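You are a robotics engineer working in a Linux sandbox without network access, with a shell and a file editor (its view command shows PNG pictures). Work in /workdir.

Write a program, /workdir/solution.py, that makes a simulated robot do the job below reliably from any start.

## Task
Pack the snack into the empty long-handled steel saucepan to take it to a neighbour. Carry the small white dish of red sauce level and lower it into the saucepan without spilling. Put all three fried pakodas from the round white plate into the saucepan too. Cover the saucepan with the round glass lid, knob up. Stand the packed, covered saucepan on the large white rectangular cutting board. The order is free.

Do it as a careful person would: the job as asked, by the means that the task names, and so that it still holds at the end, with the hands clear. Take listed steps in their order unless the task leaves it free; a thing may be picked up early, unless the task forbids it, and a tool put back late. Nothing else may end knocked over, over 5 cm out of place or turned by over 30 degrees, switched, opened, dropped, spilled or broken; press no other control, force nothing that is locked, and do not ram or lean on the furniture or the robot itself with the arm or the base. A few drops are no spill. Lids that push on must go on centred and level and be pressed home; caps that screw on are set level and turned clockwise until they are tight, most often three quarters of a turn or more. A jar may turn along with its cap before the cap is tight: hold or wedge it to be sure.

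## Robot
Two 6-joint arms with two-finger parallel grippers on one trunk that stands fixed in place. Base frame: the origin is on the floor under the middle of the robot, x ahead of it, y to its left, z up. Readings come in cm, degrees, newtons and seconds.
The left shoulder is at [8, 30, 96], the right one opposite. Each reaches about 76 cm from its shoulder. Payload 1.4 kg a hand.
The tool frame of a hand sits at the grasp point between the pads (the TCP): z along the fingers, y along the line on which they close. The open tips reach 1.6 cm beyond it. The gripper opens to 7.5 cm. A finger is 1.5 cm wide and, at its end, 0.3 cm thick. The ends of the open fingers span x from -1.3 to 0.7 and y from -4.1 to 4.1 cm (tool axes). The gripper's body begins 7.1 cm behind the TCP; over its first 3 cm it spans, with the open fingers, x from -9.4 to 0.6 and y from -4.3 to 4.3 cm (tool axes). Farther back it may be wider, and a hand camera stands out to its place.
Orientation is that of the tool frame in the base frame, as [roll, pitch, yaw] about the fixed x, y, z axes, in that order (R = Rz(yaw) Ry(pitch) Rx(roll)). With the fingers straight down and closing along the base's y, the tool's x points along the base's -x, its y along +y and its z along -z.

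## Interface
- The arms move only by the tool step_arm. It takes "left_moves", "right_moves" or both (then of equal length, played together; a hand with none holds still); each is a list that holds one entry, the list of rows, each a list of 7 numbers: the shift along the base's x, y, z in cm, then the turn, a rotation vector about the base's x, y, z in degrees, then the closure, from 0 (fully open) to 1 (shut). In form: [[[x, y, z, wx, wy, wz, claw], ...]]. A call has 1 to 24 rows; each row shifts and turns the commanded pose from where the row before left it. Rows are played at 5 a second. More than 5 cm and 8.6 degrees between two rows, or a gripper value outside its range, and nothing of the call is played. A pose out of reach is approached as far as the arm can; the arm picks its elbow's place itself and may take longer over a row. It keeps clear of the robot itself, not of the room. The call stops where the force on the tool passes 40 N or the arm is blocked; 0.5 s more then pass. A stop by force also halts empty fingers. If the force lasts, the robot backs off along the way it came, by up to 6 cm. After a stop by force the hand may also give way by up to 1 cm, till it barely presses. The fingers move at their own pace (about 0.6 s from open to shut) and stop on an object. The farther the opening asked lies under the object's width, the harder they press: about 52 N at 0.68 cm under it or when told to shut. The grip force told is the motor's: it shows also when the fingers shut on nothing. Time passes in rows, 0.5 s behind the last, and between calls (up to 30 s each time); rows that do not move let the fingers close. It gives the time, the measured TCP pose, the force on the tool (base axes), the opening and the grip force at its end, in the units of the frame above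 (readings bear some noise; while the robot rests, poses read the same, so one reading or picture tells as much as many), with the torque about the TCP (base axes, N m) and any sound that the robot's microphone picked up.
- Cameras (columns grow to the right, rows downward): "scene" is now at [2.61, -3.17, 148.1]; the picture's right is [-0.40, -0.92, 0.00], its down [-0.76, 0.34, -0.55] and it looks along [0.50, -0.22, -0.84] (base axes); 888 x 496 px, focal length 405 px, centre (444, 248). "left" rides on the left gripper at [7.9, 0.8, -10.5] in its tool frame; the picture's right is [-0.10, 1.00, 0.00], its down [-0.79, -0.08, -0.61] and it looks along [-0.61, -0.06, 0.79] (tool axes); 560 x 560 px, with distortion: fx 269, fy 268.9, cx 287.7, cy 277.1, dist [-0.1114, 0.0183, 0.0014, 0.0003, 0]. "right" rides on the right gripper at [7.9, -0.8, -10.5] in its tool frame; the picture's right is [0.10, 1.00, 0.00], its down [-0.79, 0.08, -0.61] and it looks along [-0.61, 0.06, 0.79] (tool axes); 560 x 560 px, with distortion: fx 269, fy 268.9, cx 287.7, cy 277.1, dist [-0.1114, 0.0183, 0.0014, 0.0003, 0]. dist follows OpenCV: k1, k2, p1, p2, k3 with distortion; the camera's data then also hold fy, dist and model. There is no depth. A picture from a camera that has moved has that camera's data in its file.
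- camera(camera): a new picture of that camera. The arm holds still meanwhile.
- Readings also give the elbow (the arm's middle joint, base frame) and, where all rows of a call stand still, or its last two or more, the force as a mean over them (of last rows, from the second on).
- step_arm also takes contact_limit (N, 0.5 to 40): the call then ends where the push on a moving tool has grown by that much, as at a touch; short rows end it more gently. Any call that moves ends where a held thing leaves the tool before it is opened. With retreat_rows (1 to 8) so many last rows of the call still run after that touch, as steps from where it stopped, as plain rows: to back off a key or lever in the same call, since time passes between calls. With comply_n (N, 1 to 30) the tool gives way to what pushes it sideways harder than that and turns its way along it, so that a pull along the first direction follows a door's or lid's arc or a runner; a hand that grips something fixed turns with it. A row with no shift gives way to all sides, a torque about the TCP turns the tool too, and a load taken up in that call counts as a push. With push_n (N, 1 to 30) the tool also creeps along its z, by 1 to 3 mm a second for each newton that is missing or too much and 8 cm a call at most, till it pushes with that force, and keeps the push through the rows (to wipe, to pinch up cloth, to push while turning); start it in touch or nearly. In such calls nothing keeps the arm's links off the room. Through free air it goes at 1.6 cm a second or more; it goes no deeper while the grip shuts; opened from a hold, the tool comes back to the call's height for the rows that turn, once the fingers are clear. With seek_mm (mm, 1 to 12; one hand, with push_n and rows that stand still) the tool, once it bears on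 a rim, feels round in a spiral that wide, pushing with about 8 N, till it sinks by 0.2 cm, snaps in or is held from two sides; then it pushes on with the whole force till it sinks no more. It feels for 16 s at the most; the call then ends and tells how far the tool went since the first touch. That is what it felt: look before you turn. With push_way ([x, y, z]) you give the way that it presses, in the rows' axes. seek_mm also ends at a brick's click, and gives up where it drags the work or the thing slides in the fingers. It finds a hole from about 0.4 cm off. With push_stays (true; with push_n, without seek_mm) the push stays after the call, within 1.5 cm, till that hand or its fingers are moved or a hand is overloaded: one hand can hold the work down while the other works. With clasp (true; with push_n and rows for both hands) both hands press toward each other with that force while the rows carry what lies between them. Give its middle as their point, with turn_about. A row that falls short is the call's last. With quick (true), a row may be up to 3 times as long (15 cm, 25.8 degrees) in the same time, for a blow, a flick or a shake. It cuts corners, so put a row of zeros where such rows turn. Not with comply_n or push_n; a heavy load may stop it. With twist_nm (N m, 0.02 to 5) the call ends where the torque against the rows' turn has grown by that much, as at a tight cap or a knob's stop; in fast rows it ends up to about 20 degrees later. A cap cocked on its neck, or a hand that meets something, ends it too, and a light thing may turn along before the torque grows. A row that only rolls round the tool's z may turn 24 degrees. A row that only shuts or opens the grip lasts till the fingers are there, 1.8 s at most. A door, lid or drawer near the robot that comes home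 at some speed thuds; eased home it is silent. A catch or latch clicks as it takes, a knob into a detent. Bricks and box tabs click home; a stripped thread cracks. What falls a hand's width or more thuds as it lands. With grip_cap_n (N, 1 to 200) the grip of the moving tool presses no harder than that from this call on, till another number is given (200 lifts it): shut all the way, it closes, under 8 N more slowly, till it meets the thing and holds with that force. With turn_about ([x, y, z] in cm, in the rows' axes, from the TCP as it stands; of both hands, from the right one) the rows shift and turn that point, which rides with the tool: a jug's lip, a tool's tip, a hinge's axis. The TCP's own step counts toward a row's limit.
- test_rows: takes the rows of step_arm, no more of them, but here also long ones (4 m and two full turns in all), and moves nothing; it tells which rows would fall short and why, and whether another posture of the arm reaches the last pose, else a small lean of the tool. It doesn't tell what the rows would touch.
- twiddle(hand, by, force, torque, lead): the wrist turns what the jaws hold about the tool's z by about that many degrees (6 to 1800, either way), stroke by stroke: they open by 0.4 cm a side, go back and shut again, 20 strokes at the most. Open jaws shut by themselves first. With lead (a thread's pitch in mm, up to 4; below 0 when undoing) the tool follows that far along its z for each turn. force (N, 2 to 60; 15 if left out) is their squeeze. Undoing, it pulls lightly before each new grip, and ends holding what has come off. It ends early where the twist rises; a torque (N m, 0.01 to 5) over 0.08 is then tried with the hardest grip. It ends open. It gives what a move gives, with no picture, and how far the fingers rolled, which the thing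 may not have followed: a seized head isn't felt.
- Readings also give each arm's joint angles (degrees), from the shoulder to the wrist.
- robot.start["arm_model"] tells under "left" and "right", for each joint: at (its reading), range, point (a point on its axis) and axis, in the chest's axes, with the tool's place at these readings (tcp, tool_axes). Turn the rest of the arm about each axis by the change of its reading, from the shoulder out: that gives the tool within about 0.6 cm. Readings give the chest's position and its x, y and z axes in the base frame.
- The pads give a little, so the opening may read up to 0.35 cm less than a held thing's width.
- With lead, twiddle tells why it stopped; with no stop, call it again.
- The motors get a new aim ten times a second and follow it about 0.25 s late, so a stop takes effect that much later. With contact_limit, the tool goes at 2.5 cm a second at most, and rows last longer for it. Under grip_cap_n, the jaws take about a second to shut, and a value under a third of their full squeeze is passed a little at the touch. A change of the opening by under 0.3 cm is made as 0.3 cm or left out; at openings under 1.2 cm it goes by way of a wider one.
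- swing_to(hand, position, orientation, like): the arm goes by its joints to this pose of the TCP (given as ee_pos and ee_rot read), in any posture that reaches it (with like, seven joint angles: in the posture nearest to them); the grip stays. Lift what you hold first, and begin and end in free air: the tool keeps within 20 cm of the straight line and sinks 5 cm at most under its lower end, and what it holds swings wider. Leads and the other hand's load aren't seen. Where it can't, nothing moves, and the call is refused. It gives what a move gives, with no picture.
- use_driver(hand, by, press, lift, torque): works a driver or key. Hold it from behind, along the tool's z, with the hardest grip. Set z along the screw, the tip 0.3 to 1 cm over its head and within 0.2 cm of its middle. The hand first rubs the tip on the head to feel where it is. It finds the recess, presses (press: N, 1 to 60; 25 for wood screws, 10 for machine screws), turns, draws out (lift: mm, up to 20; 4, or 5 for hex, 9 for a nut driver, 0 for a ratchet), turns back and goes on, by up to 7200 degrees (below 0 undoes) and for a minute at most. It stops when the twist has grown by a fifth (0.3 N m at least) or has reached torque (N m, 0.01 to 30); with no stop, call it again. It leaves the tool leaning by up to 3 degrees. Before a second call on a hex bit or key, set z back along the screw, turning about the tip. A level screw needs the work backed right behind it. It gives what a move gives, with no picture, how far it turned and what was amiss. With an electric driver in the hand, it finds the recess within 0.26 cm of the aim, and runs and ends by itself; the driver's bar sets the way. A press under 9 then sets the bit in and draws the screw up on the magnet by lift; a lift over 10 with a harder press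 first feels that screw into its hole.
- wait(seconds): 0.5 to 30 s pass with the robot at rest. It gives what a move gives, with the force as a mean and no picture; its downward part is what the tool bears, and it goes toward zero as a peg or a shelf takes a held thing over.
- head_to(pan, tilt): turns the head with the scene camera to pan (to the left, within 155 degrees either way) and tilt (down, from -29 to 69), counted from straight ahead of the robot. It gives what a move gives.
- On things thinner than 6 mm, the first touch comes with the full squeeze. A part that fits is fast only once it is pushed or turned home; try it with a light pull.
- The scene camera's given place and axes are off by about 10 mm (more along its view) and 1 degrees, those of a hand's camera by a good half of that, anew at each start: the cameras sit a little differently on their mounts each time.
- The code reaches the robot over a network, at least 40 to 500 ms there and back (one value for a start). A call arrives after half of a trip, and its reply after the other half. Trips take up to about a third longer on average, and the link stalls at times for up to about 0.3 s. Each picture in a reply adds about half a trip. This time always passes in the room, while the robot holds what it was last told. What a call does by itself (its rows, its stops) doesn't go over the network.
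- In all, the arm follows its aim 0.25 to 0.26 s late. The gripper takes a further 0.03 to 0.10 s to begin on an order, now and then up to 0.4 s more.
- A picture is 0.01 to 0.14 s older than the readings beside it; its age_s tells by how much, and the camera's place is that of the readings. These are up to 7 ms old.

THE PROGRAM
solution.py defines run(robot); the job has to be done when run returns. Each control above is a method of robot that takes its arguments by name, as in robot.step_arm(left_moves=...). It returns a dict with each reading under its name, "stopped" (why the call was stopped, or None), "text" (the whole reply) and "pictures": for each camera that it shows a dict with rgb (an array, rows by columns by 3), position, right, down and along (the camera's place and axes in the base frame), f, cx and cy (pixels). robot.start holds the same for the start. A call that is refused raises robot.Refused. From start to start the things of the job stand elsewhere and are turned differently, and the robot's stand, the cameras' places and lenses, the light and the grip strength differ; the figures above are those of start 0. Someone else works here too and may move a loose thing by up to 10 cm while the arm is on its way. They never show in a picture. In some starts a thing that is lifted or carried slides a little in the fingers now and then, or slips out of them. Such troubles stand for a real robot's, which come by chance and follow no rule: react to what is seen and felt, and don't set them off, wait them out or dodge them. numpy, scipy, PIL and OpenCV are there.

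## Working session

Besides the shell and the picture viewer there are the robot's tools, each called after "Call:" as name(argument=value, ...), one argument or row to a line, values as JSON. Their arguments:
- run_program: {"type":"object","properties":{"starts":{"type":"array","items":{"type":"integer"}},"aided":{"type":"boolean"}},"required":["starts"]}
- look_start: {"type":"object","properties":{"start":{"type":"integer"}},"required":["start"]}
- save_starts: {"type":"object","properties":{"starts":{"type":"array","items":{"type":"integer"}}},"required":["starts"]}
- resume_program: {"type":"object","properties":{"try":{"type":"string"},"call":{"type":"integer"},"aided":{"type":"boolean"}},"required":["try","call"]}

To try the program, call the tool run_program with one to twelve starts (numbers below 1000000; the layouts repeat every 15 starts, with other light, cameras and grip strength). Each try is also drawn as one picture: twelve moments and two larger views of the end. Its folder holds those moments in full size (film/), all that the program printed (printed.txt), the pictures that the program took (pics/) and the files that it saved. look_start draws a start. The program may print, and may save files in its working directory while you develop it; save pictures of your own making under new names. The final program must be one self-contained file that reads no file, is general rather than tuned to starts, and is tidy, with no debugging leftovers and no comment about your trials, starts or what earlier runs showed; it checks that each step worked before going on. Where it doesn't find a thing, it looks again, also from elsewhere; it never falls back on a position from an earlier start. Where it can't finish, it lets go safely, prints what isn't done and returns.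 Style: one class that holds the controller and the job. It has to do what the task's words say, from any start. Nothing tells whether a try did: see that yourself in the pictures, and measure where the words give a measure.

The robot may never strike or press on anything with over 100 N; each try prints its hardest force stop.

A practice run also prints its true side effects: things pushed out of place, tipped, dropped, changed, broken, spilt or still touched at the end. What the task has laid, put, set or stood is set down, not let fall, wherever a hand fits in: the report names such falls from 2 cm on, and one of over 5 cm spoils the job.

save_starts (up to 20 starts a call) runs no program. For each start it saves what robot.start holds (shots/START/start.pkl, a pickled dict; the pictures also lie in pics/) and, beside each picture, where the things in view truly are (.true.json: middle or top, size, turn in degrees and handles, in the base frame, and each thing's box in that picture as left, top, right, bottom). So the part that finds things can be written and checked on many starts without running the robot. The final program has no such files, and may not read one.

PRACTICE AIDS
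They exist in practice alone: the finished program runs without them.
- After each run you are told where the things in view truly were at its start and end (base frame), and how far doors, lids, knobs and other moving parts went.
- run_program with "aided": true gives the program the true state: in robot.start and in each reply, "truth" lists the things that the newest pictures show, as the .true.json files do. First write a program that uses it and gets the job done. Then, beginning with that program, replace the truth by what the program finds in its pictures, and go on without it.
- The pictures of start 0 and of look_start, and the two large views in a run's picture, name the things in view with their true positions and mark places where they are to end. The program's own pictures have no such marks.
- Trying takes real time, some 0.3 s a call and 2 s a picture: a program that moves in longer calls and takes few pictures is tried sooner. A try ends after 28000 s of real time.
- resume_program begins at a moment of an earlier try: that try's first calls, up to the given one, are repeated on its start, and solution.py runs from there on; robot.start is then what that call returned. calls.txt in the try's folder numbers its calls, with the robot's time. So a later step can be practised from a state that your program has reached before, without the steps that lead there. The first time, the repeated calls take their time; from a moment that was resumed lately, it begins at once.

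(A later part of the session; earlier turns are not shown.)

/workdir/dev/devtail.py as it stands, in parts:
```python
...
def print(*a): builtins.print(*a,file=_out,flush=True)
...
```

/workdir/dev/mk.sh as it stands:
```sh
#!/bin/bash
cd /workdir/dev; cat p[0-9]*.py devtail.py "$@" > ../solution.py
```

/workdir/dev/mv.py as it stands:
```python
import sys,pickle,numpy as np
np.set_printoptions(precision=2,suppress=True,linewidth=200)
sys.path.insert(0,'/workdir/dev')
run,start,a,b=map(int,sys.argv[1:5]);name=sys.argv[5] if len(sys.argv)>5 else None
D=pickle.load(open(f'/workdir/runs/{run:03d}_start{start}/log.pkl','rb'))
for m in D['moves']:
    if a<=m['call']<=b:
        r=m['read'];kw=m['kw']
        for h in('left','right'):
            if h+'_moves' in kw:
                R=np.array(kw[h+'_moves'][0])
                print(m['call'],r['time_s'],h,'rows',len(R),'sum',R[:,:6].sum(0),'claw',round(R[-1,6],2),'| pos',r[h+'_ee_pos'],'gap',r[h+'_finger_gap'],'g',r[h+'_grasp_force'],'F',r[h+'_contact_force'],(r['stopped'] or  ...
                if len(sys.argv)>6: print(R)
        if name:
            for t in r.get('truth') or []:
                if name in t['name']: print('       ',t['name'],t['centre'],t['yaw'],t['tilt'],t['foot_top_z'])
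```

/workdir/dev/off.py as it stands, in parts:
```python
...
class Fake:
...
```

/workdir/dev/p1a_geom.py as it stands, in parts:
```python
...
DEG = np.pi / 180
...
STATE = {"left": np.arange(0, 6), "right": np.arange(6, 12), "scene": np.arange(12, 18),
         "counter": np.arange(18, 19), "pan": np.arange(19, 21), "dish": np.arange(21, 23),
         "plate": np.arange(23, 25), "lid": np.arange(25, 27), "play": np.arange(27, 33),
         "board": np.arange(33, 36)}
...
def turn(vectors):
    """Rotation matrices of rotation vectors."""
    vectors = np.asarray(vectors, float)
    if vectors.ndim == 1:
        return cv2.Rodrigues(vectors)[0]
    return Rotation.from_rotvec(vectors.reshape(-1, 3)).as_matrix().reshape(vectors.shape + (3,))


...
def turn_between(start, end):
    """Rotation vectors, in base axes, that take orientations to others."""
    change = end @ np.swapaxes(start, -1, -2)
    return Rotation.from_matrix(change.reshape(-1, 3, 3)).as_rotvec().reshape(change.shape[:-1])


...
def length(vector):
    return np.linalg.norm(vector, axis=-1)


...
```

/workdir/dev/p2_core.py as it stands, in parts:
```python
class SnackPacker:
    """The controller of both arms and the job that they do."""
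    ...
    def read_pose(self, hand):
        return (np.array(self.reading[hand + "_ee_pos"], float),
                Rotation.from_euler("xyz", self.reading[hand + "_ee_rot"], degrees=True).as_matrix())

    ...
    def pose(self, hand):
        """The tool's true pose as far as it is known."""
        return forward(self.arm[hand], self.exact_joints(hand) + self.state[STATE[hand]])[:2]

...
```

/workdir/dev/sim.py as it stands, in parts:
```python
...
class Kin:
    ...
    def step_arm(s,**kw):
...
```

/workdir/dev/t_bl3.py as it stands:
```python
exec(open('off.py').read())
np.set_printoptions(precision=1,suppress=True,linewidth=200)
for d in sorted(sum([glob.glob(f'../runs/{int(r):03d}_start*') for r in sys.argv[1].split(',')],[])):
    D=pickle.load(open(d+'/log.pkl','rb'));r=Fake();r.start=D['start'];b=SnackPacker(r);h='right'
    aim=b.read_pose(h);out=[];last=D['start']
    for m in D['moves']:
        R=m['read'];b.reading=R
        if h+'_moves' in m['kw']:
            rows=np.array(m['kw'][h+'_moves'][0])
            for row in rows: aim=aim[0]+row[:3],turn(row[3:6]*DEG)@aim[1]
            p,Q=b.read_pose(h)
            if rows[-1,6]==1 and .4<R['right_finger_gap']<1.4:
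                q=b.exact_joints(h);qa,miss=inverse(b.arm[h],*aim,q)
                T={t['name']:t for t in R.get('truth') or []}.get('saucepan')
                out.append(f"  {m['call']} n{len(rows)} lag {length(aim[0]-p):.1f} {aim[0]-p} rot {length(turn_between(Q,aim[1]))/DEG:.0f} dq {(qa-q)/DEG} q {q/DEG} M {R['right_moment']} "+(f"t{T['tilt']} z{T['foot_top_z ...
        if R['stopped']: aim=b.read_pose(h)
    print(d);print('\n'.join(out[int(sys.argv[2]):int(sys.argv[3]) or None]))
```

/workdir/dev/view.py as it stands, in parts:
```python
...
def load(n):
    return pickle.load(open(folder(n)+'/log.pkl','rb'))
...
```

View /workdir/pics/v.png

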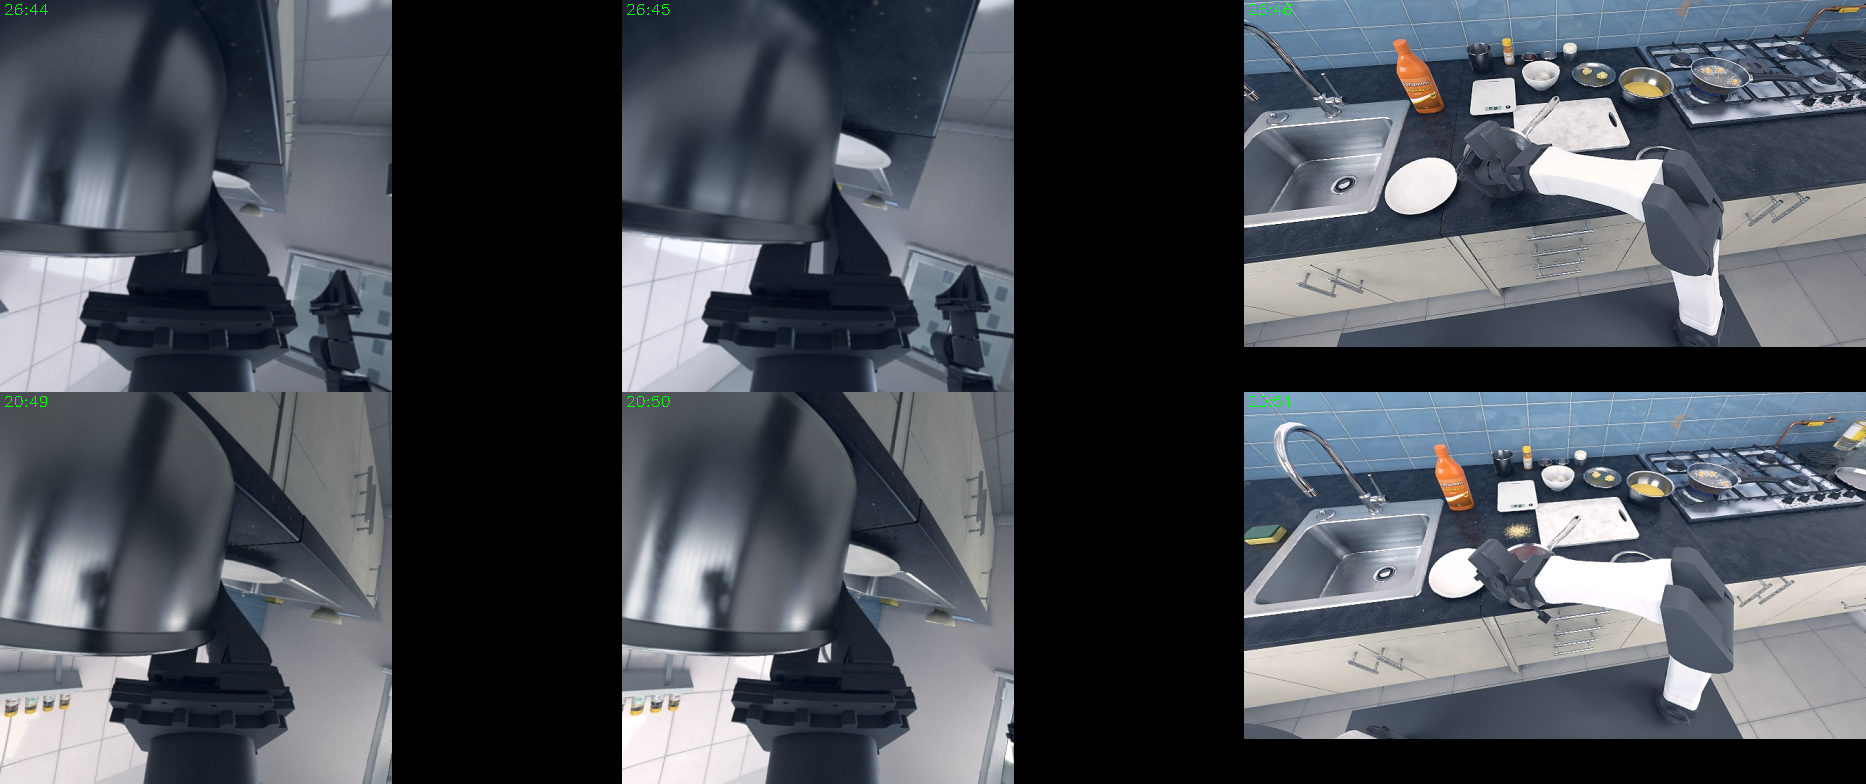

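```bash
cd /workdir/dev; cat > e12.py <<'EOF'
def main(b):
    pass
def run(robot):
    def rp(r): return np.array(r['right_ee_pos'],float),Rotation.from_euler('xyz',r['right_ee_rot'],degrees=True).as_matrix()
    r=robot.start;p0,R0=rp(r);aim=[p0.copy(),R0.copy()]
    def step(rows,tag=''):
        nonlocal r
        r=robot.step_arm(right_moves=[[[*map(float,x),1.0] for x in rows]])
        for x in rows: aim[0]=aim[0]+x[:3];aim[1]=turn(x[3:6]*DEG)@aim[1]
        p,R=rp(r);T={t['name']:t for t in r.get('truth') or []}.get('saucepan')
        print(tag,r['time_s'],'pos',p-p0,'rot',turn_between(R0,R)/DEG,'lag',aim[0]-p,round(length(aim[0]-p),1),round(length(turn_between(R,aim[1]))/DEG,1),'F',r['right_contact_force'],'gap',r['right_finger_gap'],T and (T['centre'],T['tilt']),(r['stopped'] or '')[:50])
        if r['stopped']:
            for k in range(2):
                r=robot.wait(seconds=1);p,R=rp(r);print('    wait',p-p0,turn_between(R0,R)/DEG)
            aim[:]=p,R
    for k in range(16):
        p,R=rp(r)
        rot=np.clip(turn_between(R,R0)/DEG,-1.5,1.5);xy=np.clip((p0-p)[:2],-.4,.4)
        step([np.r_[xy,1.0*(p[2]-p0[2]<5),rot],np.zeros(6)],f'up{k}')
        if r.get('stopped'): break
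    for k in range(3): step([np.zeros(6)]*4,'still')
    step([np.r_[0.5,-0.5,0,0,0,0]]*6+[np.zeros(6)],'side')
    step([np.r_[0,0,1,0,0,0]]*5+[np.zeros(6)],'up5')
    step([np.r_[0,0,2,0,0,0]]*3,'up6fast')
EOF
./mk.sh e12.py
```

```text
(no output)
```

Call:
resume_program(
  try="023_start26",
  call=170,
  aided=true,
)

```text
start 26: the program ran to its end; ended at 388 s after 26 calls; force stops 0; side effects: saucepan is still touched; picture: runs/024_start26/film.png
truly, at the start (base frame, cm): dip dish middle [62.0, 14.0, 88.5], turned -90.0 degrees; saucepan middle [55.3, 5.0, 91.9], turned 0.0 degrees; pakoda middle [49.0, 35.3, 88.9], turned -90.0 degrees; pakoda middle [49.0, 27.3, 88.8], turned -90.0 degrees; pakoda middle [55.5, 31.3, 88.9], turned -90.0 degrees; saucepan lid middle [48.5, -41.4, 89.9], turned 2.0 degrees; board top [72.0, -15.1, 88.1], turned -90.0 degrees; side plate middle [51.5, 31.3, 88.0], turned -90.0 degrees; top drawer middle [60.2, -7.0, 75.2], slid to 0.0 (shut 0.0, open 47.5); plastic board middle [72.0, -15.1, 87.5], turned -90.0 degrees
truly, at the end (base frame, cm): dip dish middle [46.9, -1.9, 96.8], turned -112.0 degrees; saucepan middle [52.6, -4.7, 99.0], turned -45.0 degrees; side plate middle [51.6, 31.3, 88.0], turned -91.0 degrees; top drawer middle [60.2, -7.0, 75.2], slid to 0.0 (shut 0.0, open 47.5); plastic board middle [72.0, -15.1, 87.5], turned -90.0 degrees; kitchen scale tare button middle [83.4, 5.6, 88.9], slid to -0.0 (shut 0.0, open 0.2)
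truly, parts that move: top drawer slides from 0 (shut) to 475 (open) mm: 0 at the start, 0 to 0 on the way, 0 at the end; kitchen scale tare button slides from 0 (shut) to 2 (open) mm: -0 at the start, -0 to -0 on the way, -0 at the end; second drawer slides from 0 (shut) to 475 (open) mm: 0 at the start, 0 to 0 on the way, 0 at the end; third drawer slides from 0 (shut) to 475 (open) mm: 0 at the start, 0 to 0 on the way, 0 at the end
```

```bash
cd /workdir/dev; cat ../runs/024_start26/out.txt | sed 's/  */ /g' | cut -c1-230
```

```text
up0 351.2 pos [-0.13 -0.04 -0.01] rot [-0.1 0.49 0.07] lag [0.13 0.04 1.01] 1.0 0.5 F [-1.3, -2.2, -2.2] gap 0.6 ([52.3, -1.4, 91.9], 0) 
up1 352.5 pos [-0.3 -0.19 0.11] rot [-0.81 1.3 0.14] lag [0.43 0.23 1.89] 2.0 2.0 F [-0.2, -2.5, -4.6] gap 0.6 ([52.1, -1.5, 92.0], 1) 
up2 353.7 pos [-0.29 -0.2 0.19] rot [-0.93 1.29 0.06] lag [0.72 0.43 2.81] 2.9 3.6 F [-0.1, -1.9, -6.1] gap 0.6 ([52.1, -1.5, 92.0], 1) 
up3 354.9 pos [-0.29 -0.27 0.27] rot [-1.19 1.43 0.16] lag [1.01 0.7 3.73] 3.9 5.5 F [-0.2, -0.6, -7.3] gap 0.6 ([52.0, -1.6, 92.0], 1) 
up4 356.1 pos [-0.4 -0.29 0.34] rot [-1.69 1.54 0.09] lag [1.41 0.99 4.66] 5.0 7.7 F [-1.0, -3.1, -7.6] gap 0.6 ([51.9, -1.6, 92.1], 2) 
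up5 357.3 pos [-0.34 -0.29 0.41] rot [-1.63 1.45 0.01] lag [1.75 1.28 5.59] 6.0 9.7 F [0.2, -0.6, -6.9] gap 0.6 ([51.9, -1.6, 92.1], 2) 
up6 358.5 pos [-0.37 -0.24 0.46] rot [-1.57 1.35 0.13] lag [2.12 1.52 6.54] 7.0 11.6 F [-0.1, -0.9, -8.4] gap 0.6 ([51.8, -1.5, 92.1], 2) 
up7 360.2 pos [-0.69 -0.12 0.17] rot [-1.06 2.56 0.51] lag [2.81 1.64 7.83] 8.5 14.3 F [-0.8, -1.2, -2.1] gap 0.57 ([51.8, -1.2, 91.9], 1) stopped in row 2 (right hand): the arm was blocked
 wait [-0.68 -0.12 0.16] [-1.09 2.51 0.43]
 wait [-0.68 -0.12 0.16] [-1.09 2.51 0.43]
up8 365.0 pos [-0.6 -0.17 0.22] rot [-1.14 2.41 0.27] lag [0.32 0.17 0.94] 1.0 1.8 F [0.1, -0.6, -2.4] gap 0.57 ([51.8, -1.2, 91.9], 1) 
up9 366.2 pos [-0.48 -0.23 0.29] rot [-1.08 2.31 0.19] lag [0.6 0.4 1.87] 2.0 3.6 F [0.3, 2.1, -3.6] gap 0.57 ([51.8, -1.2, 91.9], 1) 
up10 367.4 pos [-0.54 -0.16 0.36] rot [-1.02 2.21 0.11] lag [1.06 0.56 2.8 ] 3.0 5.3 F [1.0, 1.1, -4.9] gap 0.57 ([51.8, -1.2, 91.9], 1) 
up11 368.6 pos [-0.35 -0.32 0.42] rot [-1.04 2.16 -0.07] lag [1.27 0.88 3.74] 4.0 7.1 F [0.2, 2.8, -7.3] gap 0.57 ([51.8, -1.2, 91.9], 1) 
up12 369.9 pos [-0.33 -0.29 0.43] rot [-1.01 2.01 -0.03] lag [1.6 1.17 4.73] 5.1 8.8 F [-2.9, -3.5, -8.4] gap 0.57 ([51.8, -1.3, 91.9], 1) 
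up13 371.1 pos [-0.35 -0.2 0.63] rot [-0.99 2.06 0.15] lag [1.95 1.37 5.53] 6.0 10.6 F [-2.7, -1.8, -8.4] gap 0.57 ([51.7, -1.1, 92.0], 1) 
up14 372.8 pos [-0.78 -0.16 0.23] rot [-1.07 3.39 0.48] lag [2.73 1.53 6.93] 7.6 13.6 F [-1.8, -0.1, -1.8] gap 0.57 ([51.6, -1.1, 91.9], 1) stopped in row 2 (right hand): the arm was blocked
 wait [-0.78 -0.17 0.23] [-1.19 3.39 0.49]
 wait [-0.78 -0.17 0.22] [-1.22 3.33 0.51]
up15 377.6 pos [-0.71 -0.18 0.31] rot [-1.16 3.23 0.44] lag [0.33 0.18 0.91] 1.0 1.9 F [0.4, 1.9, -1.7] gap 0.57 ([51.6, -1.1, 91.9], 1) 
still 379.2 pos [-0.71 -0.18 0.31] rot [-1.16 3.23 0.44] lag [0.33 0.18 0.91] 1.0 1.9 F [0.3, 1.6, -1.8] gap 0.57 ([51.6, -1.1, 91.9], 1) 
still 380.8 pos [-0.71 -0.18 0.31] rot [-1.16 3.23 0.44] lag [0.33 0.18 0.91] 1.0 1.9 F [0.9, 0.9, -2.3] gap 0.57 ([51.6, -1.1, 91.9], 1) 
still 382.4 pos [-0.71 -0.18 0.31] rot [-1.16 3.23 0.44] lag [0.33 0.18 0.91] 1.0 1.9 F [0.3, 1.0, -2.3] gap 0.57 ([51.6, -1.1, 91.9], 1) 
side 384.6 pos [ 2. -2.64 0.34] rot [-0.71 2.83 1.18] lag [ 0.62 -0.36 0.88] 1.1 1.7 F [-2.4, 0.6, -2.9] gap 0.57 ([54.3, -3.1, 91.9], 2) 
up5 386.6 pos [ 0.78 -4.05 1.74] rot [-4.76 9.64 -0.04] lag [1.84 1.05 4.48] 5.0 9.2 F [-2.4, -3.1, -9.8] gap 0.57 ([52.2, -5.1, 92.5], 9) 
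up6fast 388.1 pos [ 1.15 -3.7 8.25] rot [-3.92 9.1 0.01] lag [1.47 0.7 3.97] 4.3 8.3 F [-7.3, -6.0, -10.7] gap 0.57 ([52.7, -4.7, 99.0], 8) 
```

```bash
cd /workdir/dev; python t_bl3.py 23 0 9 | grep -A9 "start26\|start41\|start20" | cut -c1-190; python mv.py 23 26 48 51 saucepan | grep -v lid | cut -c1-200; python t_bl3.py 21 0 0 | grep -B2 "BLOCK\|runs" | grep -v "^--" | cut -c1-190 | head -60
```

```text
../runs/023_start20
  39 n3 lag 0.5 [ 0.1 -0.1 -0.5] rot 1 dq [-0.3  0.7 -0.2  0.1 -0.2  0.2] q [ 15.3  20.2 102.8   9.1  70.1  -4.6] M [-0.37, 0.13, -0.03] t1 z86.7
  41 n8 lag 3.2 [1.2 0.7 2.9] rot 5 dq [-0.2 -1.2 -2.3 -1.2 -1.6  1.1] q [15.2 20.2 97.9 19.8 71.6 -5.1] M [-0.18, -0.28, 0.02] t6 z85.0
  42 n7 lag 5.6 [1.8 1.4 5.1] rot 9 dq [-0.1 -2.4 -2.8 -4.1 -2.9  2. ] q [15.2 20.1 95.8 21.2 71.7 -4.9] M [-0.38, -0.15, 0.06] t5 z86.3
  43 n6 lag 5.9 [1.5 1.5 5.5] rot 10 dq [ 0.  -2.8 -2.4 -4.8 -3.   2.3] q [15.1 19.4 94.9 18.9 70.5 -4.2] M [-0.44, -0.12, -0.02] t2 z89.5
  46 n13 lag 5.0 [2.1 1.4 4.3] rot 11 dq [ 0.1 -1.4 -3.3 -4.2  2.   2.1] q [ 40.4   4.5 108.4  29.4 126.9  39.1] M [-0.28, 0.11, 0.04] t7 z89.5
  47 n5 lag 4.4 [2.2 1.2 3.6] rot 10 dq [-0.3 -1.4 -2.  -5.3  1.3  2.4] q [ 38.5   5.  108.3  29.8 124.1  47. ] M [-0.38, 0.22, 0.04] t0 z91.3
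  48 n9 lag 4.5 [2.6 1.5 3.3] rot 10 dq [-0.5 -1.2 -1.4 -6.8  0.5  1.5] q [ 37.8   6.4 116.7  20.  122.9  47.1] M [-0.47, 0.23, 0.04] t1 z86.6
  49 n9 lag 0.7 [ 0.3  0.1 -0.6] rot 1 dq [-0.6  0.9  0.1 -1.1 -1.   0.7] q [ 37.6   6.5 117.3  18.6 122.5  45.1] M [-0.26, -0.1, 0.01] t1 z86.8
  198 n3 lag 0.3 [ 0.1  0.  -0.3] rot 1 dq [ 0.   0.6 -0.3  0.2 -0.1 -1.1] q [ 52.5  18.3 105.3   8.6 104.    5.3] M [0.38, 0.38, 0.08] t1 z87.0
--
../runs/023_start26
  41 n3 lag 0.3 [ 0.2 -0.1 -0.2] rot 1 dq [-0.2  0.6 -0.5  0.2 -0.1  0.5] q [28.2 28.6 88.1  9.7 74.   0.3] M [-0.09, -0.07, -0.02] t1 z86.6
  43 n8 lag 3.4 [1.1 1.  3.1] rot 5 dq [-0.2 -0.9 -2.1 -2.3 -1.6  1.3] q [28.2 28.5 83.1 20.9 75.5  0. ] M [-0.13, -0.32, 0.03] t7 z84.8
  44 n7 lag 5.2 [1.2 1.5 4.8] rot 9 dq [-0.2 -1.8 -2.4 -4.3 -3.   1.8] q [28.2 28.5 81.2 20.1 75.5  0.6] M [-0.31, -0.37, -0.08] t5 z87.0
  45 n5 lag 6.0 [0.8 1.5 5.7] rot 10 dq [-0.2 -2.7 -2.2 -4.5 -3.4  1.8] q [28.2 28.4 80.7 18.4 74.4  1.1] M [-0.35, -0.27, -0.07] t3 z88.7
  48 n11 lag 5.9 [1.4 1.4 5.6] rot 11 dq [ 0.1 -2.8 -2.  -5.7  0.1  1.7] q [ 40.7  15.1  96.8  17.9 115.8  28.9] M [-0.26, -0.06, 0.06] t6 z88.6
  49 n5 lag 5.9 [1.8 1.3 5.5] rot 12 dq [-0.5 -2.6 -1.7 -6.5 -0.6  2. ] q [ 39.7  15.1  97.   17.7 114.5  35. ] M [-0.31, -0.03, -0.03] t1 z90.3
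  50 n9 lag 6.1 [2.4 1.8 5.3] rot 13 dq [-0.4 -1.7 -1.8 -8.  -0.3  2.7] q [ 38.6  15.6 104.9   9.6 112.   34.2] M [-0.12, -0.09, 0.02] t1 z86.7 BLOCK
  51 n4 lag 0.7 [ 0.5  0.5 -0.2] rot 1 dq [ 0.1  1.1 -0.3 -1.8  0.2  0.2] q [ 38.6  16.  104.6   9.5 112.2  34.3] M [-0.13, -0.07, 0.02] t1 z86.8
  170 n3 lag 1.6 [-0.6 -0.2 -1.4] rot 4 dq [ 1.2  0.6  1.4 -0.   2.  -2.4] q [ 50.6  19.6 101.9   3.   85.9  -7.8] M [-0.35, 0.81, -0.02] t1 z86.9
--
../runs/023_start41
  41 n3 lag 0.4 [-0.2 -0.2  0.2] rot 1 dq [-0.2 -0.7  0.7 -0.1  0.1  0.7] q [27.7 28.7 88.9  8.8 72.7 -0.7] M [-0.23, -0.09, -0.05] t2 z86.4
  43 n8 lag 3.8 [0.6 0.9 3.6] rot 6 dq [-0.  -2.3 -1.1 -2.3 -1.3  1.7] q [27.8 28.5 84.2 19.2 74.5 -0.9] M [-0.1, -0.35, 0.05] t6 z84.9
  44 n7 lag 5.9 [0.8 1.5 5.7] rot 9 dq [ 0.  -3.1 -1.9 -4.3 -2.8  2.2] q [27.9 28.3 82.7 18.7 74.6 -0.4] M [-0.3, -0.35, -0.03] t4 z86.9
  45 n5 lag 6.5 [0.5 1.5 6.3] rot 10 dq [ 0.  -3.8 -1.4 -5.1 -3.1  2.3] q [27.9 28.2 81.4 17.5 73.4  0.1] M [-0.35, -0.31, -0.08] t3 z88.9
  48 n11 lag 5.8 [1.  1.  5.6] rot 11 dq [ 0.  -3.9 -0.9 -5.4  0.3  2.4] q [ 40.9  15.2  96.8  16.6 115.3  27.4] M [-0.26, -0.07, 0.0] t5 z89.3
  49 n5 lag 6.0 [1.4 1.1 5.7] rot 12 dq [-0.3 -3.5 -1.2 -6.  -0.4  2.4] q [ 39.2  14.7  98.7  16.3 113.5  34.4] M [-0.4, 0.01, -0.02] t1 z90.0
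  50 n8 lag 6.2 [2.3 1.8 5.5] rot 14 dq [-0.3 -2.5 -0.7 -9.  -0.5  2.8] q [ 38.3  15.5 105.4   9.6 111.2  33.6] M [-0.1, -0.14, 0.01] t1 z86.5 BLOCK
  51 n4 lag 0.8 [ 0.6  0.5 -0.2] rot 1 dq [ 0.   1.1 -0.3 -2.1 -0.1  0.4] q [ 38.3  15.9 105.5   8.5 111.4  33.2] M [-0.35, 0.17, 0.02] t1 z86.6
  251 n3 lag 0.6 [-0.   0.1 -0.5] rot 1 dq [ 0.4  0.7 -0.1 -0.1  0.4 -1.2] q [ 51.   19.  103.2   2.2  85.6  -8.1] M [0.16, 0.45, 0.09] t1 z86.9
48 94.9 right rows 11 sum [ -5.37  -2.17   0.74   3.34   1.63 -39.4 ] claw 1.0 | pos [46.84, -1.86, 100.04] gap 0.75 g 50.7 F [3.2, 1.7, -7.0] 
        saucepan [52.7, -0.6, 95.3] -40.0 6 [88.6, 102.0]
49 96.7 right rows 5 sum [ 0.63 -0.06 -0.16  6.56  1.59 -2.6 ] claw 1.0 | pos [47.14, -1.81, 99.97] gap 0.75 g 50.6 F [2.7, 2.5, -5.0] 
        saucepan [52.9, -0.5, 95.4] -44.0 1 [90.3, 100.4]
50 99.9 right rows 9 sum [ 0.34 -0.1  -4.05  1.03  0.25  0.94] claw 1.0 | pos [46.8, -2.42, 96.08] gap 0.75 g 50.9 F [-0.9, 0.1, -1.2] stopped in row 9 (right hand): the arm was blocked; the comm
        saucepan [52.7, -1.0, 91.9] -43.0 1 [86.7, 97.0]
51 101.5 right rows 4 sum [ 0.68  0.51 -0.3   0.63 -0.87 -0.35] claw 1.0 | pos [46.97, -2.37, 96.01] gap 0.75 g 51.4 F [-5.9, -3.8, 0.8] 
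        saucepan [52.9, -1.0, 91.9] -43.0 1 [86.8, 97.0]
../runs/021_start18
  200 n8 lag 6.3 [2.1 0.5 6. ] rot 12 dq [-0.3 -3.4 -0.7 -6.2 -2.5  3.3] q [ -3.   39.7  69.   20.7 109.8  26.2] M [-0.7, 0.39, -0.07] t2 z88.0
  201 n12 lag 0.8 [-0.6  0.  -0.5] rot 2 dq [-0.4 -0.2  0.4  1.6 -1.   1.1] q [ -3.   39.6  69.7  20.2 109.6  24.8] M [-0.4, 0.23, -0.12] t1 z88.0
../runs/021_start26
  46 n11 lag 6.1 [1.3 1.2 5.8] rot 12 dq [ 0.  -3.6 -1.4 -5.7  0.2  1.8] q [ 40.8  15.9  96.9  16.8 115.5  28.6] M [-0.28, -0.01, 0.05] t5 z88.8
  47 n5 lag 6.2 [1.6 1.1 5.8] rot 12 dq [-0.5 -3.3 -1.6 -6.1 -0.4  2.1] q [ 39.6  15.1  98.   16.4 114.   34.6] M [-0.35, -0.04, -0.02] t1 z90.1
  48 n8 lag 6.5 [2.5 1.9 5.7] rot 14 dq [-0.4 -2.3 -1.2 -9.2 -0.3  2.8] q [ 38.6  15.7 105.   10.2 111.9  33.9] M [-0.12, -0.13, 0.0] t1 z86.6 BLOCK
  242 n8 lag 1.8 [0.3 0.2 1.7] rot 6 dq [ 1.6 -1.7  0.2 -1.6  4.2 -3.6] q [50.9 18.8 97.7 13.2 85.  -8.3] M [0.65, 0.26, 0.01] t4 z86.9
  243 n7 lag 5.2 [1.4 1.  4.9] rot 11 dq [ 1.5 -3.2 -1.  -4.7  5.3 -4.4] q [51.  18.7 96.9 14.7 85.1 -8.8] M [0.62, 0.45, -0.02] t5 z86.8
  244 n7 lag 9.2 [3.2 1.7 8.5] rot 20 dq [  1.4  -4.6  -1.7 -10.2   7.5  -7.3] q [51.1 19.2 96.1 16.8 84.  -6.8] M [0.23, 0.31, -0.1] t2 z86.4 BLOCK
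  245 n8 lag 4.4 [1.7 0.7 4. ] rot 8 dq [-0.1 -2.4 -1.3 -3.7  2.3 -1.4] q [51.1 19.3 97.2 15.4 83.9 -8. ] M [-0.16, -0.17, -0.09] t1 z86.8 BLOCK
  246 n14 lag 3.9 [1.4 0.8 3.5] rot 8 dq [-0.  -2.4 -0.2 -4.7  1.4 -2.2] q [51.  19.3 96.  16.4 84.8 -7.2] M [0.11, 0.34, -0.1] t1 z86.5
  247 n7 lag 8.1 [3.  1.3 7.4] rot 15 dq [-0.2 -4.  -1.8 -8.3  3.5 -3.6] q [51.1 19.3 97.2 14.9 83.7 -8.2] M [-0.23, 0.1, 0.03] t1 z86.7 BLOCK
  248 n7 lag 3.9 [1.3 0.7 3.6] rot 7 dq [-0.  -2.3 -1.1 -3.2  1.8 -1. ] q [51.  19.1 97.  14.9 84.4 -8.3] M [0.28, 0.37, 0.16] t1 z86.6
  249 n7 lag 8.3 [3.  1.3 7.6] rot 15 dq [-0.3 -4.1 -2.5 -7.3  3.6 -2.7] q [51.2 19.5 96.8 15.6 84.3 -8. ] M [-0.19, -0.03, -0.03] t1 z86.8 BLOCK
  268 n8 lag 1.6 [-0.2  0.3  1.6] rot 3 dq [ 0.7 -1.1 -1.3  1.3  0.4 -2. ] q [53.4 23.  92.4 13.5 94.5  0.3] M [0.68, 0.21, 0.02] t4 z86.9
  269 n7 lag 4.7 [1.  1.1 4.5] rot 8 dq [ 0.7 -2.4 -1.8 -3.4  1.9 -2.8] q [53.4 23.  90.  18.  94.5 -0.5] M [0.6, 0.53, -0.08] t7 z87.0
  270 n7 lag 8.3 [2.7 1.4 7.8] rot 16 dq [ 0.6 -4.  -2.  -8.4  5.  -5.6] q [53.5 23.8 89.6 18.  92.8  1.2] M [0.41, 0.31, -0.03] t4 z86.4 BLOCK
  271 n7 lag 4.5 [1.8 0.7 4. ] rot 8 dq [-0.  -2.4 -0.9 -4.2  2.9 -2.2] q [53.5 23.8 90.7 17.6 93.1  1. ] M [0.07, -0.03, -0.09] t0 z86.9 BLOCK
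  272 n14 lag 4.0 [1.3 0.5 3.7] rot 7 dq [ 0.  -2.6 -0.4 -3.6  2.4 -1.4] q [53.4 24.1 90.2 16.9 93.5  0.1] M [0.08, 0.68, -0.07] t1 z87.0
  273 n7 lag 8.3 [2.8 0.8 7.8] rot 15 dq [ 0.  -4.5 -2.  -6.9  5.5 -3.1] q [53.4 24.1 90.8 16.4 92.8  0.2] M [0.15, 0.09, 0.06] t0 z87.0 BLOCK
  274 n7 lag 4.1 [1.3 0.5 3.8] rot 7 dq [ 0.1 -2.5 -1.  -3.   2.5 -1.2] q [53.4 23.9 90.8 16.3 93.5 -0. ] M [0.25, 0.65, 0.14] t0 z87.0
  275 n7 lag 8.3 [2.7 0.9 7.9] rot 14 dq [-0.  -4.5 -2.5 -6.1  4.5 -3.9] q [53.5 24.3 90.7 16.2 93.8  1.1] M [0.09, 0.28, 0.02] t0 z87.0 BLOCK
  295 n3 lag 1.1 [-0.9 -0.2 -0.5] rot 3 dq [ 0.2 -0.4  0.6  1.6 -1.6 -0.3] q [53.2 25.9 93.2  5.  95.4  0.3] M [0.36, 0.44, 0.06] t1 z86.9
  297 n8 lag 2.9 [0.2 0.5 2.8] rot 4 dq [ 0.4 -2.  -1.1 -0.7  0.4 -1.7] q [53.  25.8 88.1 16.2 94.   0.2] M [0.69, 0.25, 0.03] t6 z86.8
  298 n7 lag 6.8 [2.2 1.1 6.3] rot 12 dq [ 0.3 -3.4 -1.8 -5.9  3.6 -4.6] q [53.3 26.  86.9 19.  92.6  1.5] M [0.43, 0.23, -0.04] t5 z86.5 BLOCK
  303 n24 lag 5.6 [ 1.4 -0.5  5.4] rot 9 dq [-0.5 -3.2 -1.1 -4.1  1.8 -1.8] q [28.6 33.  70.4 21.2 93.3 -3.3] M [0.81, 0.27, 0.0] t3 z91.8
  304 n12 lag 6.4 [ 1.1 -1.2  6.2] rot 9 dq [-0.7 -4.4  0.4 -5.1  2.  -1.4] q [17.9 52.1 39.3 33.2 93.5 -3.6] M [0.81, 0.16, 0.12] t2 z90.4
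  305 n5 lag 10.5 [ 2.2 -1.6 10.2] rot 16 dq [-0.9 -7.4  1.  -9.4  2.7 -4. ] q [16.3 51.7 42.7 36.4 91.3 -1.7] M [0.33, -0.07, -0.02] t3 z87.7 BLOCK
  311 n9 lag 0.4 [0.4 0.1 0.1] rot 1 dq [ 0.1  0.6 -1.  -0.2  0.4  0.1] q [16.1 46.  57.4 21.4 91.6 -4.5] M [0.38, 0.42, 0.01] t4 z87.8
  312 n2 lag 0.4 [ 0.3  0.1 -0.3] rot 1 dq [ 0.1  0.5  0.1 -1.2  0.5  0.1] q [16.1 46.1 57.2 21.5 91.6 -4.5] M [0.17, 0.84, 0.02] t4 z87.8
../runs/021_start28
  203 n8 lag 6.3 [2.6 0.3 5.7] rot 13 dq [-0.4 -3.  -0.5 -7.6 -2.4  3. ] q [ -3.3  41.6  66.5  24.  108.3  27.1] M [-0.47, 0.53, 0.0] t4 z87.7
  204 n12 lag 0.7 [-0.1 -0.  -0.7] rot 1 dq [-0.3  0.7 -0.4  0.9 -0.9  0.1] q [ -3.1  41.6  67.   24.  108.7  26.6] M [-0.03, 0.34, -0.06] t4 z87.6
../runs/021_start29
  187 n8 lag 5.8 [2.6 0.  5.2] rot 12 dq [ 0.2 -2.6 -2.  -5.9  0.1 -2.8] q [ -0.5  43.7  60.8  39.3  50.4 -53.7] M [0.24, 0.47, -0.03] t4 z86.7
  188 n11 lag 0.5 [ 0.  -0.1 -0.5] rot 1 dq [ 0.   0.8 -0.6  0.7  0.3 -0.5] q [ -0.2  43.8  61.   38.9  51.5 -52.2] M [0.05, 0.3, 0.16] t4 z86.9
../runs/021_start30
  229 n8 lag 3.6 [ 2.  -0.3  3. ] rot 9 dq [-0.3 -0.7 -0.8 -5.7 -1.  -2.5] q [ -4.8  43.4  58.3  32.8  54.  -46.7] M [-0.09, 0.7, -0.21] t7 z85.7
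  230 n9 lag 0.6 [-0.3  0.1 -0.5] rot 2 dq [-0.   1.2 -1.7  2.2 -0.3  0.7] q [ -4.7  45.   54.2  38.8  54.1 -47.4] M [-0.25, 0.13, 0.19] t5 z86.4
../runs/021_start31
  233 n13 lag 1.1 [ 1.1 -0.2  0. ] rot 3 dq [ 0.   1.  -1.  -1.9  0.3 -1.5] q [ -3.   44.9  58.9  43.4  50.1 -53.1] M [0.27, -0.12, -0.15] t0 z88.1
  234 n4 lag 1.4 [ 1.1 -0.2 -0.8] rot 3 dq [ 0.   0.9  0.9 -3.8  0.3 -1.4] q [ -3.   45.   58.8  43.5  50.1 -53.2] M [-0.16, 0.6, -0.07] t0 z88.1
../runs/021_start32
  225 n8 lag 7.8 [ 2.4 -0.7  7.4] rot 14 dq [-0.1 -3.4 -0.9 -8.3  2.2 -4.1] q [  8.8  49.8  54.6  19.2  76.7 -26.4] M [0.59, 0.47, -0.05] t2 z88.0
  226 n14 lag 0.8 [ 0.1 -0.4 -0.8] rot 2 dq [ 0.   1.1 -1.2  1.4  1.2 -0.8] q [  9.1  48.6  57.6  17.   77.1 -25.4] M [0.16, 0.4, 0.13] t2 z87.8
../runs/021_start34
  185 n8 lag 6.4 [ 2.8 -0.9  5.7] rot 13 dq [ 0.1 -2.9 -0.2 -8.9  2.6 -3.6] q [  0.6  33.8  80.2  17.   79.6 -18.7] M [0.8, 0.49, 0.0] t1 z88.0
  186 n11 lag 0.5 [ 0.2 -0.   0.4] rot 1 dq [ 0.2 -0.5  0.5 -1.   0.8 -0.2] q [  0.5  34.1  79.6  18.7  78.9 -17.9] M [0.2, -0.09, 0.04] t0 z88.1
../runs/021_start35
  229 n8 lag 7.7 [ 2.7 -0.9  7.1] rot 14 dq [-0.1 -3.3 -2.3 -6.3  2.7 -4.3] q [  5.   45.9  60.3  23.9  77.8 -17.6] M [0.71, 0.49, -0.03] t2 z88.0
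  230 n13 lag 0.5 [-0.2 -0.2 -0.4] rot 1 dq [ 0.1  0.4 -0.6  1.4  0.8 -0.6] q [  5.   45.9  60.9  23.6  77.9 -16.6] M [0.24, 0.38, 0.17] t2 z87.9
../runs/021_start36
  219 n8 lag 7.0 [ 3.2 -1.   6.2] rot 14 dq [ 0.1 -2.5 -1.5 -8.4  2.9 -3.7] q [  0.1  33.6  80.2  17.7  77.8 -21.7] M [0.81, 0.41, -0.02] t0 z88.1
  220 n12 lag 0.7 [ 0.1 -0.2 -0.6] rot 1 dq [ 0.1  0.6  0.2 -0.4  1.  -0.6] q [  0.1  33.9  80.2  17.8  77.5 -21.4] M [0.17, 0.42, 0.06] t0 z88.1
../runs/021_start38
  245 n8 lag 6.6 [ 2.8 -0.9  6. ] rot 13 dq [-0.2 -2.2 -1.7 -7.4  2.2 -3.9] q [  6.2  44.7  60.5  24.3  80.4 -17.5] M [0.63, 0.63, 0.0] t3 z87.9
  246 n12 lag 0.6 [ 0.2 -0.2 -0.5] rot 1 dq [ 0.   1.4 -1.6  1.1  0.8  0.1] q [  6.3  45.   59.9  25.8  80.4 -17.1] M [0.01, 0.51, 0.12] t2 z88.0
../runs/021_start42
```

```bash
cd /workdir/runs; for d in */; do n=$(grep -c "STOP.*blocked" $d/out.txt 2>/dev/null); [ "${n:-0}" -gt 0 ] && echo $d $n; done; ls -d *_start11 *_start26 *_start41; cd ../dev; python t_bl3.py 14 0 0 | grep -B1 "BLOCK\|runs" | grep -v "^--" | grep -B1 -A0 "BLOCK" | cut -c1-190 | head -40; cat ../runs/023_start26/calls.txt | sed -n 172,184p | cut -c1-250
```

```text
012_start8/ 1
014_start2/ 1
014_start22/ 1
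014_start26/ 3
021_start26/ 11
023_start26/ 56
023_start41/ 41
014_start26
019_start26
021_start26
023_start26
023_start41
024_start26
  166 n8 lag 7.8 [ 2.  -0.4  7.5] rot 13 dq [ 0.1 -3.  -2.4 -6.8  2.  -3.6] q [  9.7  51.2  42.6  30.5  79.7 -17.9] M [0.7, 0.02, -0.05] t4 z89.5
  167 n4 lag 11.3 [ 3.7 -0.7 10.6] rot 21 dq [ -0.   -4.5  -2.2 -12.1   2.9  -5.7] q [  9.6  52.   44.9  33.7  78.1 -21.9] M [0.41, -0.1, -0.07] t4 z87.7 BLOCK
--
  202 n4 lag 9.1 [ 2.1 -1.   8.8] rot 14 dq [ 0.2 -4.6 -2.1 -6.9  4.1 -3.9] q [ 9.6 50.  46.4 33.9 94.2 -6.5] M [0.8, 0.12, 0.02] t3 z90.1
  203 n4 lag 12.3 [ 3.7 -1.5 11.6] rot 21 dq [  0.2  -5.7  -2.8 -11.4   6.5  -6.6] q [ 9.6 51.  45.9 38.5 92.3 -3.7] M [0.67, 0.02, -0.03] t3 z87.3 BLOCK
--
  49 n2 lag 5.8 [1.7 1.6 5.3] rot 11 dq [-0.  -1.9 -2.7 -5.5 -0.3  2. ] q [ 38.8  14.8  98.4  16.  112.6  35.2] M [-0.34, 0.0, -0.07] t2 z89.9
  50 n8 lag 6.1 [2.4 1.9 5.3] rot 12 dq [-0.3 -1.5 -2.7 -6.7 -0.4  2.3] q [ 39.   16.2 105.5   8.2 112.4  34.1] M [-0.29, 0.13, -0.08] t2 z86.5 BLOCK
  174 n7 lag 6.2 [1.8 1.1 5.8] rot 10 dq [ 0.1 -3.1 -2.8 -3.5  2.  -3.3] q [51.7 19.5 95.9 15.  85.7 -8.4] M [0.65, 0.38, -0.01] t5 z86.8
  175 n7 lag 10.0 [3.7 1.9 9.2] rot 19 dq [-0.  -4.1 -3.5 -9.5  4.3 -5.9] q [51.7 19.5 95.1 17.7 84.1 -6.7] M [0.48, 0.24, -0.02] t3 z86.2 BLOCK
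  180 n7 lag 5.6 [ 1.1 -1.3  5.4] rot 8 dq [-0.9 -3.7 -0.5 -3.6  1.2 -2. ] q [ 14.   45.1  51.   31.1  82.1 -12.1] M [0.78, 0.24, 0.07] t3 z88.9
  181 n4 lag 9.2 [ 2.  -1.6  8.8] rot 15 dq [-1.  -6.5  0.4 -7.5  2.4 -3.1] q [ 14.1  46.1  51.6  33.   81.  -11.7] M [-0.3, 0.12, -0.17] t2 z87.6 BLOCK
172 352.9 s step_arm
173 355.1 s step_arm
174 357.9 s step_arm
175 362.8 s step_arm
176 367.9 s step_arm
177 368.2 s camera
178 368.8 s camera
179 375.4 s step_arm
180 381.1 s step_arm
181 383.4 s step_arm
182 387.2 s step_arm
183 393.5 s step_arm
184 399.7 s step_armls: cannot access '*_start11': No such file or directory
```

```bash
cd /workdir/dev; cat > t_bl4.py <<'EOF'
exec(open('off.py').read())
np.set_printoptions(precision=1,suppress=True,linewidth=200)
rows_=[]
for d in sorted(sum([glob.glob(f'../runs/{int(r):03d}_start*') for r in sys.argv[1].split(',')],[])):
    D=pickle.load(open(d+'/log.pkl','rb'));r=Fake();r.start=D['start'];b=SnackPacker(r);h='right'
    b.state=D['end']['state']
    aim=b.read_pose(h);best=None;blk=[];clean=True
    for m in D['moves']:
        R=m['read'];b.reading=R
        if h+'_moves' in m['kw']:
            rows=np.array(m['kw'][h+'_moves'][0])
            for row in rows: aim=aim[0]+row[:3],turn(row[3:6]*DEG)@aim[1]
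            p,Q=b.read_pose(h)
            if rows[-1,6]==1 and .4<R['right_finger_gap']<1.4:
                t,T=b.pose(h);rec=(round(length(aim[0]-t),1),round(length(aim[0]-p),1),round(length(turn_between(T,aim[1]))/DEG,1),round(length(turn_between(Q,aim[1]))/DEG,1),m['call'],t-p)
                if R['stopped']: blk.append(rec);clean=False
                elif len(blk)<2 and (best is None or rec[0]>best[0]): best=rec
        if R['stopped']: aim=b.read_pose(h)
    print(d[8:],b.state[STATE[h]]/DEG,'max free',*best or '', *[f'\n      BLOCK {x}' for x in blk[:2]])
EOF
python t_bl4.py 14,21,23 | sed 's/np.float64//g' | cut -c1-170
```

```text
014_start0 [ 0.6 -0.9  0.8  2.   1.   0.2] max free 8.1 7.6 18.1 16.1 188 [-1.   0.3 -0.2]
014_start16 [-0.3 -0.3 -0.3  0.1  1.8  3.1] max free 8.0 8.2 18.1 16.1 230 [-0.  -0.7  0.2]
014_start18 [-0.7 -0.3  0.1  2.5  0.   1.4] max free 7.3 6.4 12.9 10.9 202 [-0.9 -0.6 -0.5]
014_start19 [-0.  -0.6 -0.1 -0.5 -0.2 -0.1] max free 7.2 8.0 14.4 15.6 208 [0.2 0.1 0.8]
014_start2 [-1.3 -0.2  0.1  1.5 -1.9  5.3] max free 8.4 8.0 14.6 12.0 162 [ 0.1 -0.5 -0.5] 
      BLOCK ((11.7), (11.3), (25.4), (20.8), 167, array([-0.6, -0.6, -0.2]))
014_start21 [ 0.5  0.1 -0.4 -1.   0.6  2.2] max free 7.9 8.4 14.6 15.0 173 [0.4 0.5 0.4]
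014_start22 [ 0.3 -1.3  0.9  0.7 -0.9 -0.6] max free 8.8 9.1 14.9 14.3 202 [-0.6  0.4  0.5] 
      BLOCK ((12.0), (12.3), (21.8), (21.2), 203, array([-0.6,  0.4,  0.5]))
014_start24 [-0.2 -0.1 -0.2  2.7  1.5  0.8] max free 9.2 8.4 19.3 16.2 188 [-0.8 -0.5 -0.5]
014_start25 [ 1.1 -0.8  0.2 -4.4  1.3 -3.2] max free 6.4 8.4 9.6 15.1 211 [0.7 1.3 1.7]
014_start26 [-0.2  1.6 -1.6  5.   0.5 -3.6] max free 8.6 6.6 14.8 10.1 44 [-0.4 -1.  -1.8] 
      BLOCK ((8.0), (6.1), (18.9), (11.9), 50, array([-0.5, -1.2, -1.5])) 
      BLOCK ((11.7), (10.0), (22.7), (18.9), 175, array([-0.1, -1.2, -1.5]))
014_start28 [ 1.1 -1.2  0.9 -0.6  1.3  0.8] max free 4.8 5.3 8.4 8.7 44 [-0.4  0.6  0.5]
014_start29 [ 0.3 -0.6 -0.5  1.   0.2  0.6] max free 4.4 4.9 9.0 9.2 43 [-0.2  0.2  0.6]
021_start18 [-0.7 -0.1 -0.2  2.5  0.1  1.6] max free 7.7 7.0 14.6 13.3 197 [-0.8 -0.6 -0.4]
021_start26 [ 0.   1.7 -1.8  5.4  0.4 -3.9] max free 8.1 6.1 14.9 9.9 43 [-0.7 -0.8 -1.8] 
      BLOCK ((8.5), (6.5), (21.6), (14.1), 48, array([-0.7, -1. , -1.6])) 
      BLOCK ((10.9), (9.2), (23.1), (19.6), 244, array([-0.4, -1. , -1.5]))
021_start28 [ 1.1 -1.2  1.1 -0.7  1.3  0.9] max free 6.4 7.0 12.9 13.9 200 [-0.1  0.9  0.7]
021_start29 [ 0.4 -0.6 -0.1  0.7  0.6  1.2] max free 6.1 6.3 15.0 14.0 185 [-0.3  0.3  0.4]
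021_start30 [ 0.8 -0.8  0.4  2.3  1.4  0.6] max free 7.1 6.5 16.1 13.8 227 [-0.9  0.5 -0.1]
021_start31 [-0.3 -0.2  0.2 -0.5  1.6  3. ] max free 8.3 8.3 18.4 16.4 230 [ 0.1 -0.6 -0. ]
021_start32 [-1.4 -0.3  0.1  1.7 -2.   5.2] max free 8.6 8.2 19.5 14.8 223 [-0.6 -0.7 -0.2]
021_start34 [-0.2 -1.1  0.8 -1.1 -0.4 -0.5] max free 6.3 7.1 12.4 13.9 183 [ 0.1 -0.1  0.8]
021_start35 [ 0.3 -0.5  0.5 -0.7  2.7 -0.3] max free 7.5 7.9 13.1 14.2 227 [ 0.2 -0.5  0.3]
021_start36 [ 0.1 -1.5  1.7 -1.3  0.3  2. ] max free 7.0 7.4 13.8 14.0 217 [-0.3  0.2  0.6]
021_start38 [ 1.  -0.5  0.2 -0.3  1.1  0. ] max free 7.4 7.6 12.4 13.2 238 [-0.4  0.4  0.4]
021_start42 [-0.7 -0.3 -0.1  1.4  0.7  2.8] max free 8.3 8.1 19.5 16.2 200 [-0.6 -0.8 -0. ]
023_start12 [-0.7 -0.5  0.3  1.2  0.6  2.6] max free 7.3 7.1 13.3 13.4 202 [-0.6 -0.7  0.1]
023_start14 [ 0.3 -1.1  0.2  0.6  0.4  1.1] max free 6.6 7.2 12.8 13.6 197 [-0.3  0.3  0.8]
023_start17 [-1.4 -0.  -0.2  1.7 -1.8  5.2] max free 8.7 8.2 19.5 14.9 227 [-0.5 -0.8 -0.4]
023_start20 [ 0.2 -0.1  0.4 -1.1  2.5 -0.4] max free 7.7 8.0 12.5 13.7 207 [ 0.4 -0.4  0.1]
023_start23 [ 0.8 -0.8  0.9 -0.8  0.7 -0.5] max free 7.4 7.5 12.4 13.3 193 [-0.4  0.3  0.3]
023_start26 [ 0.4  2.2 -2.2  4.9  0.5 -3.7] max free 7.9 6.0 14.3 9.6 45 [-0.6 -0.3 -1.9] 
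      BLOCK ((7.9), (6.1), (20.0), (12.8), 50, array([-0.6, -0.5, -1.6])) 
      BLOCK ((10.9), (9.1), (21.8), (18.5), 174, array([-0.4, -0.6, -1.6]))
023_start27 [-0.9 -0.2 -0.2  1.8  0.3  2.4] max free 6.8 6.5 18.0 14.6 236 [-0.6 -0.8 -0. ]
023_start30 [ 0.7 -0.8  0.3  2.3  1.4  0.7] max free 6.6 5.9 14.7 12.4 169 [-1.   0.2 -0.2]
023_start33 [-0.8 -0.3  0.4  2.1 -0.1  1.3] max free 8.0 7.1 15.2 13.8 232 [-0.9 -0.7 -0.5]
023_start39 [-0.3  0.1 -0.2  2.4  1.5  0.7] max free 7.1 6.3 13.0 10.1 189 [-0.5 -0.7 -0.6]
023_start41 [ 0.7  2.8 -3.5  6.   1.3 -3.2] max free 8.4 6.5 15.5 10.3 45 [-0.4 -0.2 -1.8] 
      BLOCK ((7.8), (6.2), (20.7), (13.6), 50, array([-0.5, -0.4, -1.4])) 
      BLOCK ((11.5), (10.0), (23.2), (19.2), 255, array([-0.3, -0.4, -1.5]))
023_start7 [ 0.3 -1.2  0.8  0.4 -1.1 -1. ] max free 7.2 7.6 13.4 13.5 279 [-0.4  0.5  0.6]
```

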